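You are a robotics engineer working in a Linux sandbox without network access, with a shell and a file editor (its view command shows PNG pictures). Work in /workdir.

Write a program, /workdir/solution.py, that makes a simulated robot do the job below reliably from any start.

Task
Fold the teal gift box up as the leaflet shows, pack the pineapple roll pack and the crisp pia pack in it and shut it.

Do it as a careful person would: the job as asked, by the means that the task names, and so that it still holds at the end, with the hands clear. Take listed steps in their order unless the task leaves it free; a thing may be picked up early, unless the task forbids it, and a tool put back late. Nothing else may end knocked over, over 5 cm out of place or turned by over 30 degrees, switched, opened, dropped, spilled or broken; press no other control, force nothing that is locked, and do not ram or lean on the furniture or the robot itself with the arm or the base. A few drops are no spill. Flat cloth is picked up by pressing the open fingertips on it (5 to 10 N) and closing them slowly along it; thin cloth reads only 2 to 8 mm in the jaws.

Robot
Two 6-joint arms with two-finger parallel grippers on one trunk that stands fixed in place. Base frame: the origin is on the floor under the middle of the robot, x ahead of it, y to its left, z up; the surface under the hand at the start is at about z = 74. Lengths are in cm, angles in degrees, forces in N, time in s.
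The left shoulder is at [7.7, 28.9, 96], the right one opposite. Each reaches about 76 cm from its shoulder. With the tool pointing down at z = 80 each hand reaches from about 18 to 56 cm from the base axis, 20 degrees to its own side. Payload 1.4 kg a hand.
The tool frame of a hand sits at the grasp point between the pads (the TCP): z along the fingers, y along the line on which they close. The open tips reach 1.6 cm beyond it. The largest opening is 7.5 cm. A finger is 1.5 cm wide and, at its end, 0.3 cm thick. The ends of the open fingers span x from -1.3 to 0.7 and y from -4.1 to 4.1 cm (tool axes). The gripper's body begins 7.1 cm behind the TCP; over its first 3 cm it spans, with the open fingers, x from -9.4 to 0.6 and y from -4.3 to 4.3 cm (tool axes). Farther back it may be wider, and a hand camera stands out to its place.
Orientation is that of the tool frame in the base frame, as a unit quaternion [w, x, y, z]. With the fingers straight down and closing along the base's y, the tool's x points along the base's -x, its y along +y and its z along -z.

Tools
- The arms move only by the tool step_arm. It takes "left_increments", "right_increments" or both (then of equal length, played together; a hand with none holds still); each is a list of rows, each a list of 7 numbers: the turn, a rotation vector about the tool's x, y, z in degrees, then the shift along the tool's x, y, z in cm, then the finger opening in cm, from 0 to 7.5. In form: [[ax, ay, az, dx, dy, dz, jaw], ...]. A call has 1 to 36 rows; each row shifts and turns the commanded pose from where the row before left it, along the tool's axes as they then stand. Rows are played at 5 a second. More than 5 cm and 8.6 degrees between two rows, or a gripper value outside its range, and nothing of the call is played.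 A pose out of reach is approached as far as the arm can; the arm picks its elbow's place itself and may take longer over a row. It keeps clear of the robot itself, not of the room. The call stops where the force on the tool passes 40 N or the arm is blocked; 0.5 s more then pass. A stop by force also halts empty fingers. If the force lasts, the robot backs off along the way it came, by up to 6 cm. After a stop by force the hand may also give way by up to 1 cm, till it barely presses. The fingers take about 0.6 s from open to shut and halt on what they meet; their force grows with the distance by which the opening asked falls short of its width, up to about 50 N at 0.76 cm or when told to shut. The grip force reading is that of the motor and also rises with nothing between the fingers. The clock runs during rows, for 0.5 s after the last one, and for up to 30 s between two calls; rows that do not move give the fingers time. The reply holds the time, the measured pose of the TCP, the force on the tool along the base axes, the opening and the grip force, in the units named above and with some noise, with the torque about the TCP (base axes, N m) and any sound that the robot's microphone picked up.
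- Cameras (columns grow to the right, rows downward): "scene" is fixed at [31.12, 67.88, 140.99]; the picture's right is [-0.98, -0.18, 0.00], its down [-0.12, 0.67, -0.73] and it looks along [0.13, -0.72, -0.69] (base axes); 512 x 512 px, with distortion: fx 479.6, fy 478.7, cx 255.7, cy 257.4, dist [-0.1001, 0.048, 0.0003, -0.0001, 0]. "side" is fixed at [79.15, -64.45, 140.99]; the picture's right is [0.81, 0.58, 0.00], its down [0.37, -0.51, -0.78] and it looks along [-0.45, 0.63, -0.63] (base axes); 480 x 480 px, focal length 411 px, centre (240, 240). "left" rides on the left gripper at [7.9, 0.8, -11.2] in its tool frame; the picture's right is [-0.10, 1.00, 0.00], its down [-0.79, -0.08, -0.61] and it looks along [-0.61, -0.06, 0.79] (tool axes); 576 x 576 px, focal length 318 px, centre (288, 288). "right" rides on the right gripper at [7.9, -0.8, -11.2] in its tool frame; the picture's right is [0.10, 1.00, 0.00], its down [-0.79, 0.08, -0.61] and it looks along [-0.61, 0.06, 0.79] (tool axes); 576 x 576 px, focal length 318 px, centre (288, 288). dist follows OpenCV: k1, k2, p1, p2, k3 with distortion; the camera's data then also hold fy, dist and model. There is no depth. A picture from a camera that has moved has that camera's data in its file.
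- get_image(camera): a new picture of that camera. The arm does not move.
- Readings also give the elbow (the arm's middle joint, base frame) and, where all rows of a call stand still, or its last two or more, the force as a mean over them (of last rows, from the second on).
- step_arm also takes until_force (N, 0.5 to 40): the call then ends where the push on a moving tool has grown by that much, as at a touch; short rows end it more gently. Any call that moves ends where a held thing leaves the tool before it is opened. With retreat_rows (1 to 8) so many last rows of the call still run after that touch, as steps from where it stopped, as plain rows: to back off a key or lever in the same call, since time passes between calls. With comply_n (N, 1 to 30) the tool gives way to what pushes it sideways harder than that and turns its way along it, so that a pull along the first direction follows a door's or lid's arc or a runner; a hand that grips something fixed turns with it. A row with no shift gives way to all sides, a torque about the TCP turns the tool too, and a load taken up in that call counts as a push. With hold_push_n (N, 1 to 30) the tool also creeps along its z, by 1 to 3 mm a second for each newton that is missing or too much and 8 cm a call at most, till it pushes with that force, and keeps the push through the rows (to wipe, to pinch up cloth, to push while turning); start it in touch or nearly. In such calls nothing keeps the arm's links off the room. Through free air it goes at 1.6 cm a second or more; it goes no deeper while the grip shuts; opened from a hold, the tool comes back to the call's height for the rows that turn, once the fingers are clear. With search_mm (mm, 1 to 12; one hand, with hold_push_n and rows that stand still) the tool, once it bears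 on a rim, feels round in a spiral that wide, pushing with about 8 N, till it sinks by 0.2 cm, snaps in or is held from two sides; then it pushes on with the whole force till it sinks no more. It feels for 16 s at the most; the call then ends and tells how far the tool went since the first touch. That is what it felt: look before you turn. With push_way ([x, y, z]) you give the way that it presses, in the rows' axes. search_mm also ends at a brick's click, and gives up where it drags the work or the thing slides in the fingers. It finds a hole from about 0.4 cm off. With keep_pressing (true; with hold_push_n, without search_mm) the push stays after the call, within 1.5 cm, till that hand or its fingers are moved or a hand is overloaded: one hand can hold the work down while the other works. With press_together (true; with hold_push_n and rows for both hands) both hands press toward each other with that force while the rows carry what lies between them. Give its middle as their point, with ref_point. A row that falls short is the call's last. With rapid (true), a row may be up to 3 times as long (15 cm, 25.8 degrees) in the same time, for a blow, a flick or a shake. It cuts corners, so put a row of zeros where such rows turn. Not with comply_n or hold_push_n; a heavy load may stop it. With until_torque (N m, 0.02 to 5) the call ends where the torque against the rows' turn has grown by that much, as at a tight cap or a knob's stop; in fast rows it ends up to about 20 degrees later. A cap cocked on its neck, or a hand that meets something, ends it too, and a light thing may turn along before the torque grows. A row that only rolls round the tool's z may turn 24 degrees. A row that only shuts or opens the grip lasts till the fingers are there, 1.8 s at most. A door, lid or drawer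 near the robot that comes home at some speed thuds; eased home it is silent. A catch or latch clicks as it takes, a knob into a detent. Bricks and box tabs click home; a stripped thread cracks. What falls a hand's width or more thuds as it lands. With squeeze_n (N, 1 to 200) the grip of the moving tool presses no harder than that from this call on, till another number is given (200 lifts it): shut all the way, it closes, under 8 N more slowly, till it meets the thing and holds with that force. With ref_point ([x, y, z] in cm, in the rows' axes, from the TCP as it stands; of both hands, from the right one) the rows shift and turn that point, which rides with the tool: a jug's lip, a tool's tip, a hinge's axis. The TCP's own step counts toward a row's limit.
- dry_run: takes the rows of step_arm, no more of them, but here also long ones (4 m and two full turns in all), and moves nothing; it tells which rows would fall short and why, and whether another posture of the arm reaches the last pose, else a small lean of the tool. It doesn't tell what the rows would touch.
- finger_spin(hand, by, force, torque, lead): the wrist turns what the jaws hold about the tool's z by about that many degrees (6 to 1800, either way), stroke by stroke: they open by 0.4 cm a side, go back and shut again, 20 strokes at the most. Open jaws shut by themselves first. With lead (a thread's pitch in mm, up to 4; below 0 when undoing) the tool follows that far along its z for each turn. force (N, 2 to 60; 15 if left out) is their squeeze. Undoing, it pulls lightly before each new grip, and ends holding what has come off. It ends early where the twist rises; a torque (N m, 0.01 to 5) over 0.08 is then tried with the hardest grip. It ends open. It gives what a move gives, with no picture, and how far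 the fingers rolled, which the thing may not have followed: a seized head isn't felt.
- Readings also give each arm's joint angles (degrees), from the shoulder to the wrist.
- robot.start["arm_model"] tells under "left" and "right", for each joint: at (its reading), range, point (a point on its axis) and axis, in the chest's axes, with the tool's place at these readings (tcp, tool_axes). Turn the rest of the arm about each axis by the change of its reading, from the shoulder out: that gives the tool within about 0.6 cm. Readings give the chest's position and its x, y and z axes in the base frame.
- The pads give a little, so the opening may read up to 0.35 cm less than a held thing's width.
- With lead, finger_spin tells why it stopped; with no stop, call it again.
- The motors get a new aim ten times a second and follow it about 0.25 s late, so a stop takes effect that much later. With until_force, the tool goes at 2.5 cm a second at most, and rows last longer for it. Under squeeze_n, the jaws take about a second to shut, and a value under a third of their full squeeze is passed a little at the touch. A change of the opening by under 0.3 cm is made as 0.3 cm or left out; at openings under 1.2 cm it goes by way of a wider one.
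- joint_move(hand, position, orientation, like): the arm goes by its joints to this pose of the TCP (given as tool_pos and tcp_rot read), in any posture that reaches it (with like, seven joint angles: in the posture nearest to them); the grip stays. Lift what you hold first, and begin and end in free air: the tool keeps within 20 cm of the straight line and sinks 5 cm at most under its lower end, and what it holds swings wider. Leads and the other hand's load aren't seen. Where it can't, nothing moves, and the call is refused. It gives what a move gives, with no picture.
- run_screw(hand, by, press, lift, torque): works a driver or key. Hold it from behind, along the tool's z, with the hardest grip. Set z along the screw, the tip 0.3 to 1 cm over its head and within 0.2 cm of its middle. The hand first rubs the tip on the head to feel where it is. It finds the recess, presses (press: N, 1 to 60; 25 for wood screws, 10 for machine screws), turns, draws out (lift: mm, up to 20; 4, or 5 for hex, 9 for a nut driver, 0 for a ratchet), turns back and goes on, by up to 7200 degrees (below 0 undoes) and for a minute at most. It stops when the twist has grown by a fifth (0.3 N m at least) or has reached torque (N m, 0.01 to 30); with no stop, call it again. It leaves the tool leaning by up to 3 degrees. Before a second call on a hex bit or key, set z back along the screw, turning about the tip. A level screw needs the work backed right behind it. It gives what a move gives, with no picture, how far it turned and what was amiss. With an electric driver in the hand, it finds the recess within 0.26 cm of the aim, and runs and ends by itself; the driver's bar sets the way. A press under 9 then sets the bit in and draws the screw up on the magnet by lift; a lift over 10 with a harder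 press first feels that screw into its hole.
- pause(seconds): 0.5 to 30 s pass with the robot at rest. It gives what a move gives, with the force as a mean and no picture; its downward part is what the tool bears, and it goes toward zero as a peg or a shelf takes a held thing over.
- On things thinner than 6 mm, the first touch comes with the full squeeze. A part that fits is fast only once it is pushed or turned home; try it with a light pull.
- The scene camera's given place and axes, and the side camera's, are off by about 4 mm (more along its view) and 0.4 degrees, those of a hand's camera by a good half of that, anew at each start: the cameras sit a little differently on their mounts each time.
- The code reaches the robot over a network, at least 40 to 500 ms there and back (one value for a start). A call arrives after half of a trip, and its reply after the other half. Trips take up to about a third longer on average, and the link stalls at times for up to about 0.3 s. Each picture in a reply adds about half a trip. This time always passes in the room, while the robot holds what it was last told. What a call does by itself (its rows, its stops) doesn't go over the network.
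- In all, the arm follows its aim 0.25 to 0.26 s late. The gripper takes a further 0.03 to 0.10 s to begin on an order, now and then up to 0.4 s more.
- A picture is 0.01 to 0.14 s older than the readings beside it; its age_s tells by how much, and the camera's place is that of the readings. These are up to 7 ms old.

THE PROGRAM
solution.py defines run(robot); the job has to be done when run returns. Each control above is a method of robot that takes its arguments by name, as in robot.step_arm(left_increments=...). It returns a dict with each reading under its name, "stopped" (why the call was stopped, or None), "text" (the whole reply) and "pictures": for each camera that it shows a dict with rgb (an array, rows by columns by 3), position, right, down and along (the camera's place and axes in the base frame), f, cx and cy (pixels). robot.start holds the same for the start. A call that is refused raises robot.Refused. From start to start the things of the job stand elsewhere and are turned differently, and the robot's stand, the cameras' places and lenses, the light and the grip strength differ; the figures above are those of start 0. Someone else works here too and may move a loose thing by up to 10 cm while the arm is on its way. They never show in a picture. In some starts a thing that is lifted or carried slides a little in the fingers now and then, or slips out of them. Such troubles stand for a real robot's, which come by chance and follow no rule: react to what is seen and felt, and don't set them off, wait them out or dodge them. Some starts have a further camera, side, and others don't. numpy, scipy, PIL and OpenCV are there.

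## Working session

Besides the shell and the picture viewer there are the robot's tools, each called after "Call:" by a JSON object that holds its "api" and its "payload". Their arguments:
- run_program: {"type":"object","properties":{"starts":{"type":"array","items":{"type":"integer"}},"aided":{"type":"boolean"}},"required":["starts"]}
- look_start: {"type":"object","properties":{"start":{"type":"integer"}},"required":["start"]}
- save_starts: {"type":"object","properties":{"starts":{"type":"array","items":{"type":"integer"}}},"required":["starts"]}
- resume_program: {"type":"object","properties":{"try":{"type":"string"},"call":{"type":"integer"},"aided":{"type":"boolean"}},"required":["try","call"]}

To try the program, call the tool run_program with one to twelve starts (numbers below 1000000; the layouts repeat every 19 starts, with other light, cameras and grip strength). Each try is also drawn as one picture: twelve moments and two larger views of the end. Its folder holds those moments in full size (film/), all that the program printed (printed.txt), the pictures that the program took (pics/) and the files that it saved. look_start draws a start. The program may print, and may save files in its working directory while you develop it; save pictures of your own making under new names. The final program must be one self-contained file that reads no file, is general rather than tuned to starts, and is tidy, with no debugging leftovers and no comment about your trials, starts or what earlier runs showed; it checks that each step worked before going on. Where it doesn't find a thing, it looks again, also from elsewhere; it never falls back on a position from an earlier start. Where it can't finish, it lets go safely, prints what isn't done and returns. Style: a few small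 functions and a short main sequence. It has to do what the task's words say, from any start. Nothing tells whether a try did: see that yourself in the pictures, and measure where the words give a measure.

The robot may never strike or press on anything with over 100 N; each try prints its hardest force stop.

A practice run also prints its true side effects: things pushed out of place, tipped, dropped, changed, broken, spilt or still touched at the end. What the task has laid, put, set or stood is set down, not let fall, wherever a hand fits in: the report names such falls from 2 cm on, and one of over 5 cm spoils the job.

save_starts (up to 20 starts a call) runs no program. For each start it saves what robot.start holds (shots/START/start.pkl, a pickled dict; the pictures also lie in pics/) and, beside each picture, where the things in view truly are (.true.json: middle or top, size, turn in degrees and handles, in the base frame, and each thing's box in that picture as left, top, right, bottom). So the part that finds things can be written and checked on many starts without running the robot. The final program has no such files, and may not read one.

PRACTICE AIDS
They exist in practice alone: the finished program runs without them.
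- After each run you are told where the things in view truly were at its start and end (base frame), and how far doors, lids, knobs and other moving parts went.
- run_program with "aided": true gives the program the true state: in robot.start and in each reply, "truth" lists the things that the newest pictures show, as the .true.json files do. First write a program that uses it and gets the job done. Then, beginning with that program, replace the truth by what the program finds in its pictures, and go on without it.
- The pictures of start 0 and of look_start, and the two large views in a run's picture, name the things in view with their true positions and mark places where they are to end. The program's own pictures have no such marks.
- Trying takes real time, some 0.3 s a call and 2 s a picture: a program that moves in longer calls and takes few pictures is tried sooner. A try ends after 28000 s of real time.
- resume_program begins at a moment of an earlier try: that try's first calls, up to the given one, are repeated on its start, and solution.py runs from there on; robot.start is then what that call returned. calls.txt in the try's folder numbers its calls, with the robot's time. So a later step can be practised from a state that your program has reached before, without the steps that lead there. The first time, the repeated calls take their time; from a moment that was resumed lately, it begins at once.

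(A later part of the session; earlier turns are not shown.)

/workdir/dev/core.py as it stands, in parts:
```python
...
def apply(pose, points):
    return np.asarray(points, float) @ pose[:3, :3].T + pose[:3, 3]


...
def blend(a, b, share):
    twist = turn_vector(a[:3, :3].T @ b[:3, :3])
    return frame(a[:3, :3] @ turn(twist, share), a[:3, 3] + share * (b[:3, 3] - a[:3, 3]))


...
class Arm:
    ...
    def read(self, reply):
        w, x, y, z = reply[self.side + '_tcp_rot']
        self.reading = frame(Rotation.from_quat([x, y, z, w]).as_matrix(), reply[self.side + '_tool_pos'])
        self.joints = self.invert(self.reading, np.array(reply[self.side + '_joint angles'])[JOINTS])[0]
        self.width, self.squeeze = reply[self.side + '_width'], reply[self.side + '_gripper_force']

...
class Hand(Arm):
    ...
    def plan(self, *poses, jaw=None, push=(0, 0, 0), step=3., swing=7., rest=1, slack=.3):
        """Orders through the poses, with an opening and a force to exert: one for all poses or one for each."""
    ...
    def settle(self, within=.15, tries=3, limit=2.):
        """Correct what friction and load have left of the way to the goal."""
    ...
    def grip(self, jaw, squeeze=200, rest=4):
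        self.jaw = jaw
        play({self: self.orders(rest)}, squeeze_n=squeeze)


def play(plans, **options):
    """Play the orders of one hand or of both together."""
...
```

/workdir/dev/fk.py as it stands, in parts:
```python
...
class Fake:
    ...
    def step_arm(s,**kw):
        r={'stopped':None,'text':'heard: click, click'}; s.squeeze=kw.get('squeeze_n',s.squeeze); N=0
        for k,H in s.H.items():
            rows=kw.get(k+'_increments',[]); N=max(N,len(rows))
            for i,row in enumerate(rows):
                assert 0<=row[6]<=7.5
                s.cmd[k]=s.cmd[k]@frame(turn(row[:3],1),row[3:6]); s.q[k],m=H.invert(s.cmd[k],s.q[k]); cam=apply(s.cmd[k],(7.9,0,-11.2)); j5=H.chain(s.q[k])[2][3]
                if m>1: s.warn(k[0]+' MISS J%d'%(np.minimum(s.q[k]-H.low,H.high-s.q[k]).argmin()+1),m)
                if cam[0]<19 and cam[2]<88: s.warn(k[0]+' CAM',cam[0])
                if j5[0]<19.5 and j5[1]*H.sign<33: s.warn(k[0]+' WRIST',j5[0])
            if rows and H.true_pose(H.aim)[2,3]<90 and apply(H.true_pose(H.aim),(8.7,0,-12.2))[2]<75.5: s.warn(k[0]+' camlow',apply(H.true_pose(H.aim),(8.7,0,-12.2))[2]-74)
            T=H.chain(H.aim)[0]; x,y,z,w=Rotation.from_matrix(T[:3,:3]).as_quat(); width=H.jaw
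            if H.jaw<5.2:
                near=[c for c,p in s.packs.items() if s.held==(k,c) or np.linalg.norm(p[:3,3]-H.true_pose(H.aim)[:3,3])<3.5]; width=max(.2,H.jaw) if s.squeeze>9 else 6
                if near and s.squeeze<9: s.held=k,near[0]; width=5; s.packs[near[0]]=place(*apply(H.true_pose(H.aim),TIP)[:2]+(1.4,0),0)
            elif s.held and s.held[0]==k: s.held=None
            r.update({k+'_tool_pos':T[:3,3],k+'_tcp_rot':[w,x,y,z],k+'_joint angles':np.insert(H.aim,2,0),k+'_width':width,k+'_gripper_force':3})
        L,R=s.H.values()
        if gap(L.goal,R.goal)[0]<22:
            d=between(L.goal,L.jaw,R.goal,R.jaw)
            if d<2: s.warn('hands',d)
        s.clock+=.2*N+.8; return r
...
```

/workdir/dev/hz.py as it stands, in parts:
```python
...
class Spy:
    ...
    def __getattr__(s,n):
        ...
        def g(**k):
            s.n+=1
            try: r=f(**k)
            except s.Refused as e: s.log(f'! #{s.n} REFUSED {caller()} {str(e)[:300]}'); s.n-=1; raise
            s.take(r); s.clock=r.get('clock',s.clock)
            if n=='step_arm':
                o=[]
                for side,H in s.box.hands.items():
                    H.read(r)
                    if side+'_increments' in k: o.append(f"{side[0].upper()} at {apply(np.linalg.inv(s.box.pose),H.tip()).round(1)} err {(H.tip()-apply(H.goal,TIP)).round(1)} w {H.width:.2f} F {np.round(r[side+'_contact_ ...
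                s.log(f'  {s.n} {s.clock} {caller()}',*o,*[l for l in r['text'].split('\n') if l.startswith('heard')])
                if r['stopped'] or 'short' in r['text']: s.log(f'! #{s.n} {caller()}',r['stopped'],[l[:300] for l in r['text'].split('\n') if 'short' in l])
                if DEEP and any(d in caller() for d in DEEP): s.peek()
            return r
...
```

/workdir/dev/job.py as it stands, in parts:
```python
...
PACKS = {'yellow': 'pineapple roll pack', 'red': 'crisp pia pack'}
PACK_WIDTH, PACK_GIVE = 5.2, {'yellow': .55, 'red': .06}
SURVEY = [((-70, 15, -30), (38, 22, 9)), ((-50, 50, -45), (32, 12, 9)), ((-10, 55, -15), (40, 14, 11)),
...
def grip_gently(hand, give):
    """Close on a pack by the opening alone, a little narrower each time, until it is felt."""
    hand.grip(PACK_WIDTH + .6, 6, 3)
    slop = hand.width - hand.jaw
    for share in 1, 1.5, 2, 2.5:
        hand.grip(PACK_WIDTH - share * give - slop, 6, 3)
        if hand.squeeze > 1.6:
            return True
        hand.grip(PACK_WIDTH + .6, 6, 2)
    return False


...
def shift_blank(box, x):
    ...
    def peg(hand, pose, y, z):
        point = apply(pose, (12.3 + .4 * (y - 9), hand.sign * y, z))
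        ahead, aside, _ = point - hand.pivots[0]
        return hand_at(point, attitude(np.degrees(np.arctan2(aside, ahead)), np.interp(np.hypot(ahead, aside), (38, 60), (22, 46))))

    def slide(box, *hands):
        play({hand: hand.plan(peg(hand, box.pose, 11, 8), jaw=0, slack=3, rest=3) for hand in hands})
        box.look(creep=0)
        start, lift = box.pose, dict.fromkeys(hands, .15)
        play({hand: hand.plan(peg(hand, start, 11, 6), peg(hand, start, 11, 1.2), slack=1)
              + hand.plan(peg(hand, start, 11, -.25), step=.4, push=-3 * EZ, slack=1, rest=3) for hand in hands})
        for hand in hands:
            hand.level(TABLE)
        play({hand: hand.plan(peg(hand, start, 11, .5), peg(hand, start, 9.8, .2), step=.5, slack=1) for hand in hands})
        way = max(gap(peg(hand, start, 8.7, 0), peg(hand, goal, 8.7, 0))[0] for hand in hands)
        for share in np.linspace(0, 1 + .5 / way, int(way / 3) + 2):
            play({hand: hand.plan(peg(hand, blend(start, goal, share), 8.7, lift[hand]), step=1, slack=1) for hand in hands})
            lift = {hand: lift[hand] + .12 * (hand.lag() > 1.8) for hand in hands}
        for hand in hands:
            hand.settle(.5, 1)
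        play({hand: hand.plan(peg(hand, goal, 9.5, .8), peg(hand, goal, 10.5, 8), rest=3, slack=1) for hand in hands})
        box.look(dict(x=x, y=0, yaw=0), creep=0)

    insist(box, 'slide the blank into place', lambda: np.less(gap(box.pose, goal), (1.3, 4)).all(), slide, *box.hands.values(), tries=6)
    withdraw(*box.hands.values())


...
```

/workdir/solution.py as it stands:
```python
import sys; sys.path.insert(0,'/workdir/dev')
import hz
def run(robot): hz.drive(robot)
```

Call:
{"api": "run_program", "payload": {"starts": [7,14,15], "aided": true}}

```text
start 7: the program ran to its end; ended at 228 s after 194 calls; force stops 0; side effects: none; picture: runs/090_start7/film.png
truly, at the start (base frame, cm): teal gift box middle [48.2, 6.4, 74.1], turned -158.0 degrees; pineapple roll pack middle [41.9, 35.2, 74.9], turned -12.0 degrees; teal gift box inside top [48.4, 6.0, 74.3], turned -158.0 degrees; crisp pia pack middle [41.4, -30.2, 74.9], turned 67.0 degrees; teal gift box right front ear middle [35.1, 10.5, 74.1], turned to -0.0 degrees (shut 90.0, open 0.0); teal gift box front wall middle [44.8, 14.7, 74.1], turned to 0.0 degrees (shut 90.0, open 0.0); teal gift box right inner wall middle [31.5, -0.5, 74.1], turned to 0.0 degrees (shut 90.0, open 0.0); teal gift box right wall top middle [34.5, 0.8, 74.1], turned to 0.0 degrees (shut 90.0, open 0.0); teal gift box right outer wall middle [37.7, 2.1, 74.1], turned to -0.0 degrees (shut 90.0, open 0.0); teal gift box right back ear middle [41.8, -5.8, 74.1], turned to 0.0 degrees (shut 90.0, open 0.0); teal gift box left front ear middle [54.7, 18.6, 74.1], turned to -0.0 degrees (shut 90.0, open 0.0); teal gift box right lid wing middle [46.2, -13.7, 74.1], turned to 0.0 degrees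 (shut 90.0, open 0.0); teal gift box left outer wall middle [58.8, 10.7, 74.1], turned to -0.0 degrees (shut 90.0, open 0.0); teal gift box back wall middle [51.6, -1.9, 74.1], turned to -0.0 degrees (shut 90.0, open 0.0); teal gift box left wall top middle [61.9, 12.0, 74.1], turned to 0.0 degrees (shut 90.0, open 0.0); teal gift box lid middle [55.0, -10.0, 74.1], turned to -0.0 degrees (shut 90.0, open 0.0)
truly, at the end (base frame, cm): teal gift box middle [38.3, 10.3, 74.2], turned -131.0 degrees; pineapple roll pack middle [37.8, 39.7, 74.9], turned 0.0 degrees; teal gift box inside top [38.6, 10.0, 74.3], turned -131.0 degrees; crisp pia pack middle [37.7, -39.8, 74.9], turned 0.0 degrees; teal gift box left back ear middle [51.9, 12.5, 74.2], turned to 0.0 degrees (shut 90.0, open 0.0); teal gift box tuck flap middle [58.0, -6.8, 74.2], turned to 0.0 degrees (shut 90.0, open 0.0); teal gift box left lid wing middle [57.9, 5.7, 74.2], turned to -0.0 degrees (shut 90.0, open 0.0); teal gift box right lid wing middle [45.5, -8.5, 74.2], turned to 0.0 degrees (shut 90.0, open 0.0); teal gift box lid middle [51.7, -1.3, 74.2], turned to 0.0 degrees (shut 90.0, open 0.0); teal gift box back wall middle [45.0, 4.4, 74.2], turned to -0.0 degrees (shut 90.0, open 0.0); teal gift box left outer wall middle [45.7, 18.9, 74.2], turned to 0.0 degrees (shut 90.0, open 0.0); teal gift box left wall top middle [47.9, 21.5, 74.2], turned to 0.0 degrees (shut 90.0, open 0.0); teal gift box left inner wall middle [50.1, 24.0, 74.2], turned to 0.0 degrees (shut 90.0, open 0.0); teal gift box right back ear middle [38.0, -3.5, 74.2], turned to 0.0 degrees (shut 90.0, open 0.0); teal gift box left front ear middle [38.6, 24.1, 74.2], turned to 0.0 degrees (shut 90.0, open 0.0);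 teal gift box front wall middle [31.5, 16.1, 74.2], turned to -0.0 degrees (shut 90.0, open 0.0)
truly, parts that move: teal gift box right front ear turns from 90 (shut) to 0 (open) degrees: -0 at the start, -0 to -0 on the way, -0 at the end; teal gift box front wall turns from 90 (shut) to 0 (open) degrees: 0 at the start, 0 to 0 on the way, -0 at the end; teal gift box right inner wall turns from 90 (shut) to 0 (open) degrees: 0 at the start, 0 to 0 on the way, 0 at the end; teal gift box right wall top turns from 90 (shut) to 0 (open) degrees: 0 at the start, 0 to 0 on the way, 0 at the end; teal gift box right outer wall turns from 90 (shut) to 0 (open) degrees: -0 at the start, -0 to -0 on the way, 0 at the end; teal gift box right back ear turns from 90 (shut) to 0 (open) degrees: 0 at the start, 0 to 0 on the way, 0 at the end; teal gift box left front ear turns from 90 (shut) to 0 (open) degrees: -0 at the start, -0 to -0 on the way, 0 at the end; teal gift box right lid wing turns from 90 (shut) to 0 (open) degrees: 0 at the start, 0 to 0 on the way, 0 at the end
STOP in set_up could not slide the blank into place

start 14: the program ran to its end; ended at 210 s after 178 calls; force stops 0; side effects: none; picture: runs/090_start14/film.png
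truly, at the start (base frame, cm): teal gift box middle [43.9, 5.6, 74.1], turned -108.0 degrees; pineapple roll pack middle [61.5, 30.3, 74.9], turned -22.0 degrees; teal gift box inside top [44.3, 5.5, 74.3], turned -108.0 degrees; crisp pia pack middle [43.2, -22.9, 74.9], turned 22.0 degrees; teal gift box right front ear middle [32.2, -1.7, 74.1], turned to -0.0 degrees (shut 90.0, open 0.0); teal gift box right inner wall middle [38.2, -11.6, 74.1], turned to 0.0 degrees (shut 90.0, open 0.0); teal gift box right wall top middle [39.3, -8.4, 74.1], turned to 0.0 degrees (shut 90.0, open 0.0); teal gift box right outer wall middle [40.3, -5.2, 74.1], turned to -0.0 degrees (shut 90.0, open 0.0); teal gift box front wall middle [35.4, 8.4, 74.1], turned to 0.0 degrees (shut 90.0, open 0.0); teal gift box right back ear middle [49.0, -7.2, 74.1], turned to 0.0 degrees (shut 90.0, open 0.0); teal gift box back wall middle [52.4, 2.8, 74.1], turned to -0.0 degrees (shut 90.0, open 0.0); teal gift box left front ear middle [38.8, 18.5, 74.1], turned to -0.0 degrees (shut 90.0, open 0.0); teal gift box right lid wing middle [57.9, -8.9, 74.1], turned to 0.0 degrees (shut 90.0, open 0.0); teal gift box left outer wall middle [47.5, 16.5, 74.1], turned to -0.0 degrees (shut 90.0, open 0.0); teal gift box left inner wall middle [49.5, 22.9, 74.1], turned to 0.0 degrees (shut 90.0, open 0.0); teal gift box lid middle [60.8, 0.1, 74.1], turned to -0.0 degrees (shut 90.0, open 0.0)
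truly, at the end (base frame, cm): teal gift box middle [41.2, 1.1, 74.2], turned -94.0 degrees; pineapple roll pack middle [38.3, 39.3, 74.9], turned 0.0 degrees; teal gift box inside top [41.6, 1.1, 74.3], turned -94.0 degrees; crisp pia pack middle [38.3, -39.8, 74.9], turned 0.0 degrees; teal gift box left back ear middle [50.8, 11.1, 74.2], turned to 0.0 degrees (shut 90.0, open 0.0); teal gift box right back ear middle [49.2, -10.1, 74.2], turned to 0.0 degrees (shut 90.0, open 0.0); teal gift box right lid wing middle [58.2, -9.6, 74.2], turned to -0.0 degrees (shut 90.0, open 0.0); teal gift box left lid wing middle [59.7, 9.2, 74.2], turned to 0.0 degrees (shut 90.0, open 0.0); teal gift box back wall middle [50.1, 0.5, 74.2], turned to -0.0 degrees (shut 90.0, open 0.0); teal gift box lid middle [58.9, -0.2, 74.2], turned to 0.0 degrees (shut 90.0, open 0.0); teal gift box left outer wall middle [42.0, 12.5, 74.2], turned to 0.0 degrees (shut 90.0, open 0.0); teal gift box left wall top middle [42.3, 15.9, 74.2], turned to 0.0 degrees (shut 90.0, open 0.0); teal gift box right outer wall middle [40.3, -10.2, 74.2], turned to 0.0 degrees (shut 90.0, open 0.0); teal gift box right wall top middle [40.0, -13.6, 74.2], turned to 0.0 degrees (shut 90.0, open 0.0); teal gift box left inner wall middle [42.5, 19.2, 74.2], turned to 0.0 degrees (shut 90.0, open 0.0); teal gift box right inner wall middle [39.8, -16.9, 74.2], turned to 0.0 degrees (shut 90.0, open 0.0)
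truly, parts that move: teal gift box right front ear turns from 90 (shut) to 0 (open) degrees: -0 at the start, -0 to -0 on the way, -0 at the end; teal gift box right inner wall turns from 90 (shut) to 0 (open) degrees: 0 at the start, 0 to 0 on the way, 0 at the end; teal gift box right wall top turns from 90 (shut) to 0 (open) degrees: 0 at the start, 0 to 0 on the way, 0 at the end; teal gift box right outer wall turns from 90 (shut) to 0 (open) degrees: -0 at the start, -0 to -0 on the way, 0 at the end; teal gift box front wall turns from 90 (shut) to 0 (open) degrees: 0 at the start, 0 to 0 on the way, 0 at the end; teal gift box right back ear turns from 90 (shut) to 0 (open) degrees: 0 at the start, 0 to 0 on the way, 0 at the end; teal gift box back wall turns from 90 (shut) to 0 (open) degrees: -0 at the start, -0 to -0 on the way, -0 at the end; teal gift box left front ear turns from 90 (shut) to 0 (open) degrees: -0 at the start, -0 to -0 on the way, -0 at the end
STOP in set_up could not slide the blank into place

start 15: the program ran to its end; ended at 213 s after 194 calls; force stops 0; side effects: none; picture: runs/090_start15/film.png
truly, at the start (base frame, cm): teal gift box middle [29.5, -0.8, 74.1], turned -122.0 degrees; pineapple roll pack middle [26.5, 34.2, 74.9], turned 0.0 degrees; teal gift box inside top [29.8, -1.0, 74.3], turned -122.0 degrees; crisp pia pack middle [37.0, -29.8, 74.9], turned -163.0 degrees; teal gift box right back ear middle [31.4, -14.5, 74.1], turned to 0.0 degrees (shut 90.0, open 0.0); teal gift box back wall middle [37.1, -5.5, 74.1], turned to -0.0 degrees (shut 90.0, open 0.0); teal gift box right outer wall middle [23.5, -10.5, 74.1], turned to -0.0 degrees (shut 90.0, open 0.0); teal gift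 box right wall top middle [21.7, -13.4, 74.1], turned to 0.0 degrees (shut 90.0, open 0.0); teal gift box right lid wing middle [39.7, -18.2, 74.1], turned to 0.0 degrees (shut 90.0, open 0.0); teal gift box right inner wall middle [19.9, -16.2, 74.1], turned to 0.0 degrees (shut 90.0, open 0.0); teal gift box lid middle [44.6, -10.2, 74.1], turned to -0.0 degrees (shut 90.0, open 0.0); teal gift box right front ear middle [16.4, -5.2, 74.1], turned to -0.0 degrees (shut 90.0, open 0.0); teal gift box left front ear middle [27.6, 12.9, 74.1], turned to -0.0 degrees (shut 90.0, open 0.0); teal gift box front wall middle [21.9, 3.9, 74.1], turned to 0.0 degrees (shut 90.0, open 0.0); teal gift box left back ear middle [42.6, 3.6, 74.1], turned to 0.0 degrees (shut 90.0, open 0.0); teal gift box left outer wall middle [35.5, 8.9, 74.1], turned to -0.0 degrees (shut 90.0, open 0.0)
truly, at the end (base frame, cm): teal gift box middle [28.5, -0.1, 74.2], turned -100.0 degrees; pineapple roll pack middle [38.8, 40.1, 74.9], turned 0.0 degrees; teal gift box inside top [28.9, -0.2, 74.3], turned -100.0 degrees; crisp pia pack middle [37.5, -39.8, 74.9], turned 179.0 degrees; teal gift box right lid wing middle [44.4, -12.6, 74.2], turned to 0.0 degrees (shut 90.0, open 0.0); teal gift box left back ear middle [39.1, 8.7, 74.2], turned to 0.0 degrees (shut 90.0, open 0.0); teal gift box right back ear middle [35.3, -12.1, 74.2], turned to 0.0 degrees (shut 90.0, open 0.0); teal gift box lid middle [46.0, -3.3, 74.2], turned to 0.0 degrees (shut 90.0, open 0.0); teal gift box left lid wing middle [47.8, 6.0, 74.2], turned to 0.0 degrees (shut 90.0, open 0.0); teal gift box back wall middle [37.3, -1.7, 74.2], turned to -0.0 degrees (shut 90.0, open 0.0); teal gift box left wall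 top middle [31.2, 14.4, 74.2], turned to 0.0 degrees (shut 90.0, open 0.0); teal gift box left outer wall middle [30.6, 11.1, 74.2], turned to 0.0 degrees (shut 90.0, open 0.0); teal gift box left inner wall middle [31.8, 17.7, 74.2], turned to 0.0 degrees (shut 90.0, open 0.0); teal gift box tuck flap middle [54.3, -4.8, 74.2], turned to 0.0 degrees (shut 90.0, open 0.0); teal gift box right outer wall middle [26.5, -11.3, 74.2], turned to 0.0 degrees (shut 90.0, open 0.0); teal gift box right wall top middle [25.9, -14.6, 74.2], turned to -0.0 degrees (shut 90.0, open 0.0)
truly, parts that move: teal gift box right back ear turns from 90 (shut) to 0 (open) degrees: 0 at the start, 0 to 0 on the way, 0 at the end; teal gift box back wall turns from 90 (shut) to 0 (open) degrees: -0 at the start, -0 to -0 on the way, -0 at the end; teal gift box right outer wall turns from 90 (shut) to 0 (open) degrees: -0 at the start, -0 to -0 on the way, 0 at the end; teal gift box right wall top turns from 90 (shut) to 0 (open) degrees: 0 at the start, 0 to 0 on the way, -0 at the end; teal gift box right lid wing turns from 90 (shut) to 0 (open) degrees: 0 at the start, 0 to 0 on the way, 0 at the end; teal gift box right inner wall turns from 90 (shut) to 0 (open) degrees: 0 at the start, 0 to 0 on the way, -0 at the end; teal gift box lid turns from 90 (shut) to 0 (open) degrees: -0 at the start, -0 to -0 on the way, 0 at the end; teal gift box right front ear turns from 90 (shut) to 0 (open) degrees: -0 at the start, -0 to -0 on the way, -0 at the end
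STOP in set_up could not slide the blank into place
```

```bash
cd /workdir && dev/lg 090 set_up | grep -v ':159' ; grep -h 'grip_gently' runs/090*/log.txt | sed -E 's/.*:([0-9]+) ([LR]) .* w ([0-9.]+).*/\1\2 \3/' | tr '\n' ';'; echo; awk '/^== set_up/{f=1} f' runs/090_start7/log.txt | sed -n '3,22p' | sed -E 's/ +/ /g; s/shift_blank>slide//; s/w 0.00//g' | cut -c1-200
```

```text
--- start14
== set_up @81 t=102.9
#82 set_up:213 [43.3 5.7 -18. ] d[-0.6 0.1 0. ] q0.91
#87 slide:164 [43.4 5.8 -18.1] d[-0.5 0.2 -0.1] q0.89
#99 slide:178 [40.3 1.8 -5.2] d[-0.4 0.2 -0.2] q0.89
#104 slide:164 [40.3 1.9 -5.1] d[-0.4 0.3 -0.1] q0.89
#114 slide:178 [40.7 1.5 -4.6] d[-0.3 0.2 0.4] q0.89
#119 slide:164 [40.6 1.6 -4.6] d[-0.4 0.3 0.4] q0.89
#129 slide:178 [40.7 1.5 -4.7] d[-0.3 0.2 0.3] q0.89
#134 slide:164 [40.7 1.6 -4.6] d[-0.3 0.3 0.4] q0.89
#145 slide:178 [40.7 1.5 -4.5] d[-0.3 0.2 0.5] q0.89
#150 slide:164 [40.7 1.5 -4.5] d[-0.3 0.2 0.5] q0.89
#160 slide:178 [40.8 1.4 -4.4] d[-0.3 0.2 0.6] q0.90
#165 slide:164 [40.8 1.5 -4.4] d[-0.3 0.3 0.6] q0.89
#175 slide:178 [40.9 1.4 -4.2] d[-0.3 0.3 -0.2] q0.89
== STOP could not slide the blank into place
--- start15
== set_up @90 t=101.5
#91 set_up:213 [29.3 -1.1 -31.8] d[-0.2 -0.3 0.2] q0.88
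#96 slide:164 [29.3 -1.1 -31.8] d[-0.2 -0.3 0.2] q0.89
#110 slide:178 [28.2 -0.7 -18.2] d[0. -0.2 -0.2] q0.89
#115 slide:164 [28.2 -0.7 -18.4] d[-0. -0.2 -0.4] q0.88
#127 slide:178 [28.1 -0.7 -15.2] d[-0. -0.2 -0.2] q0.88
#132 slide:164 [28. -0.8 -15.4] d[-0.1 -0.3 -0.4] q0.88
#143 slide:178 [28.1 -0.6 -14.6] d[0.1 -0.1 0.4] q0.88
#148 slide:164 [28. -0.7 -14.8] d[0. -0.2 0.2] q0.88
#159 slide:178 [28.1 -0.6 -14.1] d[0.1 -0.2 -0.1] q0.88
#164 slide:164 [28. -0.6 -14.2] d[-0. -0.2 -0.2] q0.89
#175 slide:178 [28.3 -0.4 -12.2] d[0. -0.2 -0.2] q0.88
#180 slide:164 [28.3 -0.4 -12.4] d[-0. -0.2 -0.4] q0.88
#191 slide:178 [28.6 -0.3 -10.3] d[0.1 -0.2 -0.3] q0.88
== STOP could not slide the blank into place
--- start7
== set_up @83 t=95.4
#84 set_up:213 [48.3 6.5 -67.6] d[0.1 0.1 0.4] q0.91
#89 slide:164 [48.3 6.5 -67.7] d[0.1 0.1 0.3] q0.93
#104 slide:178 [40.4 10.4 -44.6] d[0.2 0. 0.4] q0.94
#109 slide:164 [40.4 10.5 -44.6] d[0.2 0.1 0.4] q0.93
#122 slide:178 [38.7 10.4 -40.9] d[0.2 0.1 0.1] q0.93
#127 slide:164 [38.7 10.5 -40.9] d[0.2 0.2 0.1] q0.92
#139 slide:178 [38.7 10.5 -40.8] d[0.3 0.2 0.2] q0.93
#144 slide:164 [38.6 10.5 -40.8] d[0.2 0.2 0.2] q0.92
#157 slide:178 [38.6 10.5 -40.6] d[0.3 0.1 0.4] q0.93
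#162 slide:164 [38.6 10.5 -40.6] d[0.3 0.1 0.4] q0.92
#174 slide:178 [38.6 10.5 -40.6] d[0.3 0.1 0.4] q0.93
#179 slide:164 [38.6 10.6 -40.6] d[0.3 0.2 0.4] q0.92
#191 slide:178 [38.5 10.4 -41. ] d[0.2 0.1 0. ] q0.93
== STOP could not slide the blank into place
103R 5.70;106R 5.30;109R 5.79;106R 5.15;103L 5.87;106L 4.43;! #73 take_pack>grip_gently:106 stopped in row 3 (left hand): the held thing left the tool; the commanded pose is now the measured one [];103R 5.68;106R 5.28;109R 5.79;106R 5.38;109R 5.79;106R 5.13;103L 5.88;106L 4.51;! #82 take_pack>grip_gently:106 stopped in row 3 (left hand): the held thing left the tool; the commanded pose is now the measured one [];103R 5.89;106R 5.10;103L 5.70;106L 4.64;
 88 102.5 :163 L at [13.5 10.9 8.6] err [ 0.1 -0.4 0.6]  F [-7. 5. -0.] gap 1.1 R at [ 13. -11. 8.2] err [-0.1 0.1 0.2]  F [-3. -2. 0.] gap 0.9
#89 :164 [ 48.3 6.5 -67.7] d[0.1 0.1 0.3] q0.93
 93 107.0 :166 L at [13. 10.5 0.3] err [-0.5 -0.1 0.6]  F [0. 0. 9.] gap 4.5 R at [ 13.1 -11.5 0.3] err [-0.5 -0.2 0.5]  F [-3. -1. 10.] gap 2.5
 94 109.1 :170 L at [12.9 10.2 0.3] err [ 0.5 -0.1 0.1]  F [ 8. -4. -1.] gap 1.2 R at [12.7 -9.7 0.4] err [ 0.1 -0.1 0.2]  F [-2. -2. 2.] gap 0.8
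 95 110.4 :173 L at [12.3 9. 0.3] err [ 0.4 -0. 0.2]  F [ 7. -3. 0.] gap 1.1 R at [12.4 -8.6 0.4] err [ 0.2 -0.2 0.3]  F [-3. -2. 3.] gap 0.9
 96 111.9 :173 L at [10.9 9.5 0.4] err [ 0.2 -0.5 0.2]  F [ 5. -4. -1.] gap 1.0 R at [14.8 -7.1 0.6] err [ 0.3 -0. 0.4]  F [-3. -1. 2.] gap 0.8
 97 113.4 :173 L at [8.6 9.7 0.4] err [ 0.3 -0.5 0.2]  F [ 5. -4. -1.] gap 1.0 R at [16.4 -5.4 0.5] err [ 0.4 -0.1 0.4]  F [-3. -1. 2.] gap 0.6
 98 114.9 :173 L at [5.9 8.9 0.4] err [ 0.3 -0.6 0.2]  F [ 5. -3. -2.] gap 1.0 R at [17.1 -3.7 0.6] err [ 0.3 -0.1 0.4]  F [-2. -1. 1.] gap 0.7
 99 116.6 :173 L at [2.7 7.3 0.3] err [ 0.2 -0.4 0.1]  F [ 5. -2. -2.] gap 0.9 R at [16.7 -2.3 0.5] err [ 0. -0. 0.3]  F [-3. -2. 2.] gap 0.9
 100 118.3 :173 L at [-0.2 4.9 0.4] err [ 0.2 -0.5 0.2]  F [ 4. -2. -1.] gap 1.0 R at [15.7 -0.7 0.6] err [0.3 0.1 0.4]  F [-4. -1. 2.] gap 0.8
 101 119.4 :176 L at [-0.4 4.9 0.4] err [ 0.2 -0.3 0.2]  F [ 4. -2. -1.] gap 1.4
 102 120.5 :176 R at [15.5 -0.8 0.4] err [0.1 0.2 0.2]  F [ 0. -0. 2.] gap 1.8
 103 122.6 :177 L at [-1.5 6.2 7.7] err [-0.4 -0.3 -0.3]  F [-0. -1. -2.] gap 2.0 R at [17.6 -1.2 8.1] err [-0. 0.2 0.1]  F [-1. -0. -2.] gap 1.4
#104 :178 [ 40.4 10.4 -44.6] d[0.2 0. 0.4] q0.94
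 108 126.8 :163 L at [13.1 10.8 8. ] err [-0.2 -0.1 -0. ]  F [-4. 2. 0.] gap 1.1 R at [ 13.1 -11. 7.8] err [-0. 0. -0.2]  F [ 4. 2. -0.] gap 0.8
#109 :164 [ 40.4 10.5 -44.6] d[0.2 0.1 0.4] q0.93
 113 131.1 :166 L at [12.4 10.5 -0.1] err [-0.8 0.2 0.1]  F [-2. 1. 8.] gap 3.4 R at [ 12.8 -11.4 0.1] err [-0.4 -0.1 0.3]  F [-0. -1. 10.] gap 2.5
 114 133.0 :170 L at [12.5 10.1 0.3] err [0.1 0.3 0.1]  F [ 5. -1. -1.] gap 0.8 R at [12.6 -9.6 0.5] err [0.2 0.2 0.3]  F [-2. -2. 2.] gap 0.7
 115 134.3 :173 L at [12.2 9.1 0.3] err [0.3 0.3 0.1]  F [ 5. -1. -2.] gap 0.9 R at [12.2 -8.5 0.5] err [0.2 0.1 0.3]  F [-2. -4. 2.] gap 0.8
 116 136.0 :173 L at [12. 9.5 0.2] err [0.1 0.3 0. ]  F [-4. 2. -0.] gap 0.5 R at [15.9 -7.8 0.5] err [ 0.2 -0.1 0.4]  F [-3. -2. 1.] gap 0.8
```

```bash
cd /workdir && python3 - <<'EOF'
p='/workdir/dev/job.py'; s=open(p).read()
a=s.index("        play({hand: hand.plan(peg(hand, start, 11, .5), peg(hand, start, 9.8, .2)"); b=s.index("        play({hand: hand.plan(peg(hand, goal, 9.5, .8)")
s=s[:a]+"""        way = max(gap(peg(hand, start, 8.7, 0), peg(hand, goal, 8.7, 0))[0] for hand in hands)
        for share in np.linspace(0, 1 + .5 / way, int(way / 3) + 2):
            play({hand: drag(hand, peg(hand, blend(start, goal, share), 8.7, lift[hand])) for hand in hands})
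            lift = {hand: lift[hand] + .1 * (hand.lag() > 1.5) for hand in hands}
        for hand in hands:
            hand.settle(.5, 1)
"""+s[b:]
s=s.replace("dict.fromkeys(hands, .15)","dict.fromkeys(hands, 0.)")
s=s.replace("""    def slide(box, *hands):
""","""    def drag(hand, pose):
        way = (apply(pose, TIP) - hand.tip()) * (1, 1, 0)
        return hand.plan(pose, push=2 * way / max(np.linalg.norm(way), 1) - 2.5 * EZ, step=1, slack=1)

    def slide(box, *hands):
""")
s=s.replace("(1.3, 4)).all(), slide","(1.4, 4)).all(), slide")
a=s.index("    hand.grip(PACK_WIDTH + .6, 6, 3)"); b=s.index("    return False\n")
s=s[:a]+"""    for share in np.arange(1, 3.1, .4):
        hand.grip(PACK_WIDTH + .35, rest=2)
        hand.grip(PACK_WIDTH - share * give, rest=2)
        if hand.squeeze > 1.8:
            return True
"""+s[b:]
s=s.replace("'red': .06}","'red': .05}")
open(p,'w').write(s)
p='/workdir/dev/hz.py'; s=open(p).read()
s=s.replace("w {H.width:.2f} F","w {H.width:.2f}/{H.squeeze:.0f} F")
open(p,'w').write(s)
p='/workdir/dev/fk.py'; s=open(p).read()
s=s.replace("if near and s.squeeze<9:","if near and H.jaw>3:")
open(p,'w').write(s)
EOF
dev/py dev/fk.py 7 15 2>&1 | cut -c1-250
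```

```text
7 t=382 dq4 [-3, 0] {}
15 t=370 dq4 [-2, 1] {'take_pack:121 l CAM': 18.7, 'grip_gently:104 l CAM': 18.6, 'grip_gently:105 l CAM': 18.6}
```

Call:
{"api": "run_program", "payload": {"starts": [7,14,15], "aided": true}}

```text
start 7: the program ran to its end; ended at 507 s after 356 calls; force stops 0; side effects: none; picture: runs/091_start7/film.png
truly, at the start (base frame, cm): teal gift box middle [48.2, 6.4, 74.1], turned -158.0 degrees; pineapple roll pack middle [41.9, 35.2, 74.9], turned -12.0 degrees; teal gift box inside top [48.4, 6.0, 74.3], turned -158.0 degrees; crisp pia pack middle [41.4, -30.2, 74.9], turned 67.0 degrees; teal gift box right front ear middle [35.1, 10.5, 74.1], turned to -0.0 degrees (shut 90.0, open 0.0); teal gift box front wall middle [44.8, 14.7, 74.1], turned to 0.0 degrees (shut 90.0, open 0.0); teal gift box right inner wall middle [31.5, -0.5, 74.1], turned to 0.0 degrees (shut 90.0, open 0.0); teal gift box right wall top middle [34.5, 0.8, 74.1], turned to 0.0 degrees (shut 90.0, open 0.0); teal gift box right outer wall middle [37.7, 2.1, 74.1], turned to -0.0 degrees (shut 90.0, open 0.0); teal gift box right back ear middle [41.8, -5.8, 74.1], turned to 0.0 degrees (shut 90.0, open 0.0); teal gift box left front ear middle [54.7, 18.6, 74.1], turned to -0.0 degrees (shut 90.0, open 0.0); teal gift box right lid wing middle [46.2, -13.7, 74.1], turned to 0.0 degrees (shut 90.0, open 0.0); teal gift box left outer wall middle [58.8, 10.7, 74.1], turned to -0.0 degrees (shut 90.0, open 0.0); teal gift box back wall middle [51.6, -1.9, 74.1], turned to -0.0 degrees (shut 90.0, open 0.0); teal gift box left wall top middle [61.9, 12.0, 74.1], turned to 0.0 degrees (shut 90.0, open 0.0); teal gift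 box lid middle [55.0, -10.0, 74.1], turned to -0.0 degrees (shut 90.0, open 0.0)
truly, at the end (base frame, cm): teal gift box middle [40.8, 2.2, 74.1], turned -85.0 degrees; pineapple roll pack middle [37.4, 39.9, 74.9], turned 1.0 degrees; teal gift box inside top [41.2, 2.3, 74.3], turned -85.0 degrees; crisp pia pack middle [37.9, -39.6, 74.9], turned -1.0 degrees; teal gift box left lid wing middle [47.2, 12.2, 86.0], turned to 14.0 degrees (shut 90.0, open 0.0); teal gift box left inner wall middle [39.3, 20.2, 74.9], turned to 13.6 degrees (shut 90.0, open 0.0); teal gift box left front ear middle [32.6, 12.1, 76.7], turned to -11.6 degrees (shut 90.0, open 0.0); teal gift box left wall top middle [39.6, 17.0, 74.2], turned to 0.2 degrees (shut 90.0, open 0.0); teal gift box right inner wall middle [42.3, -15.7, 74.9], turned to 12.8 degrees (shut 90.0, open 0.0); teal gift box right front ear middle [34.6, -8.9, 76.8], turned to -7.7 degrees (shut 90.0, open 0.0); teal gift box left outer wall middle [39.9, 13.6, 74.2], turned to 0.3 degrees (shut 90.0, open 0.0); teal gift box left back ear middle [46.8, 13.3, 76.9], turned to -11.8 degrees (shut 90.0, open 0.0); teal gift box right lid wing middle [49.3, -6.5, 85.9], turned to -1.3 degrees (shut 90.0, open 0.0); teal gift box right wall top middle [42.1, -12.5, 74.2], turned to 0.9 degrees (shut 90.0, open 0.0); teal gift box tuck flap middle [49.7, 3.0, 94.2], turned to -1.1 degrees (shut 90.0, open 0.0); teal gift box right outer wall middle [41.8, -9.1, 74.2], turned to 0.2 degrees (shut 90.0, open 0.0)
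truly, parts that move: teal gift box right front ear turns from 90 (shut) to 0 (open) degrees: -0 at the start, -27 to 12.3 on the way, -7.7 at the end; teal gift box front wall turns from 90 (shut) to 0 (open) degrees: 0 at the start, 0 to 146.9 on the way, 71.3 at the end; teal gift box right inner wall turns from 90 (shut) to 0 (open) degrees: 0 at the start, 0 to 37 on the way, 12.8 at the end; teal gift box right wall top turns from 90 (shut) to 0 (open) degrees: 0 at the start, 0 to 10.6 on the way, 0.9 at the end; teal gift box right outer wall turns from 90 (shut) to 0 (open) degrees: -0 at the start, -0.1 to 4.6 on the way, 0.2 at the end; teal gift box right back ear turns from 90 (shut) to 0 (open) degrees: 0 at the start, -23.7 to 17.5 on the way, -10.9 at the end; teal gift box left front ear turns from 90 (shut) to 0 (open) degrees: -0 at the start, -24.8 to -0 on the way, -11.6 at the end; teal gift box right lid wing turns from 90 (shut) to 0 (open) degrees: 0 at the start, -2.5 to 1.4 on the way, -1.3 at the end
Trouble while trying to slide the blank into place: the right hand is caught

start 14: the program ran to its end; ended at 345 s after 262 calls; force stops 0; side effects: gift mailer right inner is still touched; picture: runs/091_start14/film.png
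truly, at the start (base frame, cm): teal gift box middle [43.9, 5.6, 74.1], turned -108.0 degrees; pineapple roll pack middle [61.5, 30.3, 74.9], turned -22.0 degrees; teal gift box inside top [44.3, 5.5, 74.3], turned -108.0 degrees; crisp pia pack middle [43.2, -22.9, 74.9], turned 22.0 degrees; teal gift box right front ear middle [32.2, -1.7, 74.1], turned to -0.0 degrees (shut 90.0, open 0.0); teal gift box right inner wall middle [38.2, -11.6, 74.1], turned to 0.0 degrees (shut 90.0, open 0.0); teal gift box right wall top middle [39.3, -8.4, 74.1], turned to 0.0 degrees (shut 90.0, open 0.0); teal gift box right outer wall middle [40.3, -5.2, 74.1], turned to -0.0 degrees (shut 90.0, open 0.0); teal gift box front wall middle [35.4, 8.4, 74.1], turned to 0.0 degrees (shut 90.0, open 0.0); teal gift box right back ear middle [49.0, -7.2, 74.1], turned to 0.0 degrees (shut 90.0, open 0.0); teal gift box back wall middle [52.4, 2.8, 74.1], turned to -0.0 degrees (shut 90.0, open 0.0); teal gift box left front ear middle [38.8, 18.5, 74.1], turned to -0.0 degrees (shut 90.0, open 0.0); teal gift box right lid wing middle [57.9, -8.9, 74.1], turned to 0.0 degrees (shut 90.0, open 0.0); teal gift box left outer wall middle [47.5, 16.5, 74.1], turned to -0.0 degrees (shut 90.0, open 0.0); teal gift box left inner wall middle [49.5, 22.9, 74.1], turned to 0.0 degrees (shut 90.0, open 0.0); teal gift box lid middle [60.8, 0.1, 74.1], turned to -0.0 degrees (shut 90.0, open 0.0)
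truly, at the end (base frame, cm): teal gift box middle [35.2, 2.2, 74.2], turned -90.0 degrees; pineapple roll pack middle [38.1, 39.3, 74.9], turned 0.0 degrees; teal gift box inside top [35.6, 2.2, 74.3], turned -90.0 degrees; crisp pia pack middle [38.4, -39.9, 74.9], turned -1.0 degrees; teal gift box right inner wall middle [35.2, -15.9, 74.1], turned to 0.3 degrees (shut 90.0, open 0.0); teal gift box right wall top middle [35.2, -12.5, 74.2], turned to -0.3 degrees (shut 90.0, open 0.0); teal gift box right outer wall middle [35.2, -9.2, 74.2], turned to -0.0 degrees (shut 90.0, open 0.0); teal gift box right front ear middle [26.5, -8.4, 75.1], turned to 0.8 degrees (shut 90.0, open 0.0); teal gift box right back ear middle [43.5, -8.4, 75.8], turned to -0.0 degrees (shut 90.0, open 0.0); teal gift box left inner wall middle [35.1, 20.4, 74.2], turned to 0.0 degrees (shut 90.0, open 0.0); teal gift box front wall middle [26.4, 2.2, 75.1], turned to 19.0 degrees (shut 90.0, open 0.0); teal gift box left wall top middle [35.1, 17.0, 74.2], turned to 0.0 degrees (shut 90.0, open 0.0); teal gift box left outer wall middle [35.1, 13.6, 74.2], turned to 0.0 degrees (shut 90.0, open 0.0); teal gift box left back ear middle [43.4, 12.9, 75.8], turned to 0.2 degrees (shut 90.0, open 0.0); teal gift box left lid wing middle [50.4, 11.5, 81.7], turned to 23.0 degrees (shut 90.0, open 0.0); teal gift box right lid wing middle [50.9, -7.2, 81.0], turned to 0.0 degrees (shut 90.0, open 0.0)
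truly, parts that move: teal gift box right front ear turns from 90 (shut) to 0 (open) degrees: -0 at the start, -0 to 0.8 on the way, 0.8 at the end; teal gift box right inner wall turns from 90 (shut) to 0 (open) degrees: 0 at the start, 0 to 0.3 on the way, 0.3 at the end; teal gift box right wall top turns from 90 (shut) to 0 (open) degrees: 0 at the start, -0.3 to 0 on the way, -0.3 at the end; teal gift box right outer wall turns from 90 (shut) to 0 (open) degrees: -0 at the start, -0.1 to 2.8 on the way, -0 at the end; teal gift box front wall turns from 90 (shut) to 0 (open) degrees: 0 at the start, 0 to 54.7 on the way, 19 at the end; teal gift box right back ear turns from 90 (shut) to 0 (open) degrees: 0 at the start, 0 to 0 on the way, -0 at the end; teal gift box back wall turns from 90 (shut) to 0 (open) degrees: -0 at the start, -0 to 92.9 on the way, 35.2 at the end; teal gift box left front ear turns from 90 (shut) to 0 (open) degrees: -0 at the start, -0 to -0 on the way, 0 at the end
Trouble while trying to lift the front flap: right hand out of reach, approached as far as the arm can: row 5 (row 5: the arm would meet the robot's body; short by 0.9 cm and 1.0 degrees)
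Trouble while trying to lift the right inner flap: right hand out of reach, approached as far as the arm can: row 5 (row 5: the arm would meet the robot's body; short by 0.9 cm and 2.0 degrees)
Trouble while trying to lift the right inner flap: the right hand is caught
STOP in lift_flaps right hand out of reach, approached as far as the arm can: row 2 (row 2: the arm would meet the robot's body; short by 1.7 cm and 4.0 degrees)

start 15: the program ran to its end; ended at 227 s after 196 calls; force stops 0; side effects: none; picture: runs/091_start15/film.png
truly, at the start (base frame, cm): teal gift box middle [29.5, -0.8, 74.1], turned -122.0 degrees; pineapple roll pack middle [26.5, 34.2, 74.9], turned 0.0 degrees; teal gift box inside top [29.8, -1.0, 74.3], turned -122.0 degrees; crisp pia pack middle [37.0, -29.8, 74.9], turned -163.0 degrees; teal gift box right back ear middle [31.4, -14.5, 74.1], turned to 0.0 degrees (shut 90.0, open 0.0); teal gift box back wall middle [37.1, -5.5, 74.1], turned to -0.0 degrees (shut 90.0, open 0.0); teal gift box right outer wall middle [23.5, -10.5, 74.1], turned to -0.0 degrees (shut 90.0, open 0.0); teal gift box right wall top middle [21.7, -13.4, 74.1], turned to 0.0 degrees (shut 90.0, open 0.0); teal gift box right lid wing middle [39.7, -18.2, 74.1], turned to 0.0 degrees (shut 90.0, open 0.0); teal gift box right inner wall middle [19.9, -16.2, 74.1], turned to 0.0 degrees (shut 90.0, open 0.0); teal gift box lid middle [44.6, -10.2, 74.1], turned to -0.0 degrees (shut 90.0, open 0.0); teal gift box right front ear middle [16.4, -5.2, 74.1], turned to -0.0 degrees (shut 90.0, open 0.0); teal gift box left front ear middle [27.6, 12.9, 74.1], turned to -0.0 degrees (shut 90.0, open 0.0); teal gift box front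 wall middle [21.9, 3.9, 74.1], turned to 0.0 degrees (shut 90.0, open 0.0); teal gift box left back ear middle [42.6, 3.6, 74.1], turned to 0.0 degrees (shut 90.0, open 0.0); teal gift box left outer wall middle [35.5, 8.9, 74.1], turned to -0.0 degrees (shut 90.0, open 0.0)
truly, at the end (base frame, cm): teal gift box middle [29.8, -1.3, 74.2], turned -88.0 degrees; pineapple roll pack middle [38.7, 40.2, 74.9], turned -1.0 degrees; teal gift box inside top [30.2, -1.3, 74.3], turned -88.0 degrees; crisp pia pack middle [37.9, -39.7, 74.9], turned 179.0 degrees; teal gift box right back ear middle [38.9, -11.7, 74.2], turned to 0.0 degrees (shut 90.0, open 0.0); teal gift box left back ear middle [38.3, 9.6, 74.2], turned to 0.0 degrees (shut 90.0, open 0.0); teal gift box right lid wing middle [47.9, -10.3, 74.2], turned to 0.0 degrees (shut 90.0, open 0.0); teal gift box left lid wing middle [47.4, 8.6, 74.2], turned to 0.0 degrees (shut 90.0, open 0.0); teal gift box back wall middle [38.8, -1.1, 74.2], turned to -0.0 degrees (shut 90.0, open 0.0); teal gift box lid middle [47.5, -0.8, 74.2], turned to 0.0 degrees (shut 90.0, open 0.0); teal gift box left outer wall middle [29.5, 10.1, 74.2], turned to -0.0 degrees (shut 90.0, open 0.0); teal gift box right outer wall middle [30.1, -12.7, 74.2], turned to 0.0 degrees (shut 90.0, open 0.0); teal gift box left wall top middle [29.4, 13.5, 74.2], turned to 0.0 degrees (shut 90.0, open 0.0); teal gift box right wall top middle [30.2, -16.1, 74.2], turned to 0.0 degrees (shut 90.0, open 0.0); teal gift box left inner wall middle [29.3, 16.8, 74.2], turned to 0.0 degrees (shut 90.0, open 0.0); teal gift box right inner wall middle [30.3, -19.4, 74.2], turned to 0.0 degrees (shut 90.0, open 0.0)
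truly, parts that move: teal gift box right back ear turns from 90 (shut) to 0 (open) degrees: 0 at the start, 0 to 0.1 on the way, 0 at the end; teal gift box back wall turns from 90 (shut) to 0 (open) degrees: -0 at the start, -0 to -0 on the way, -0 at the end; teal gift box right outer wall turns from 90 (shut) to 0 (open) degrees: -0 at the start, -0 to -0 on the way, 0 at the end; teal gift box right wall top turns from 90 (shut) to 0 (open) degrees: 0 at the start, 0 to 0 on the way, 0 at the end; teal gift box right lid wing turns from 90 (shut) to 0 (open) degrees: 0 at the start, 0 to 0 on the way, 0 at the end; teal gift box right inner wall turns from 90 (shut) to 0 (open) degrees: 0 at the start, 0 to 0 on the way, 0 at the end; teal gift box lid turns from 90 (shut) to 0 (open) degrees: -0 at the start, -0 to -0 on the way, 0 at the end; teal gift box right front ear turns from 90 (shut) to 0 (open) degrees: -0 at the start, -0 to -0 on the way, 0 at the end
Trouble while trying to slide the blank into place: the right hand is caught
Trouble while trying to slide the blank into place: the right hand is caught
Trouble while trying to slide the blank into place: the right hand is caught
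Trouble while trying to slide the blank into place: the right hand is caught
STOP in set_up could not slide the blank into place
```

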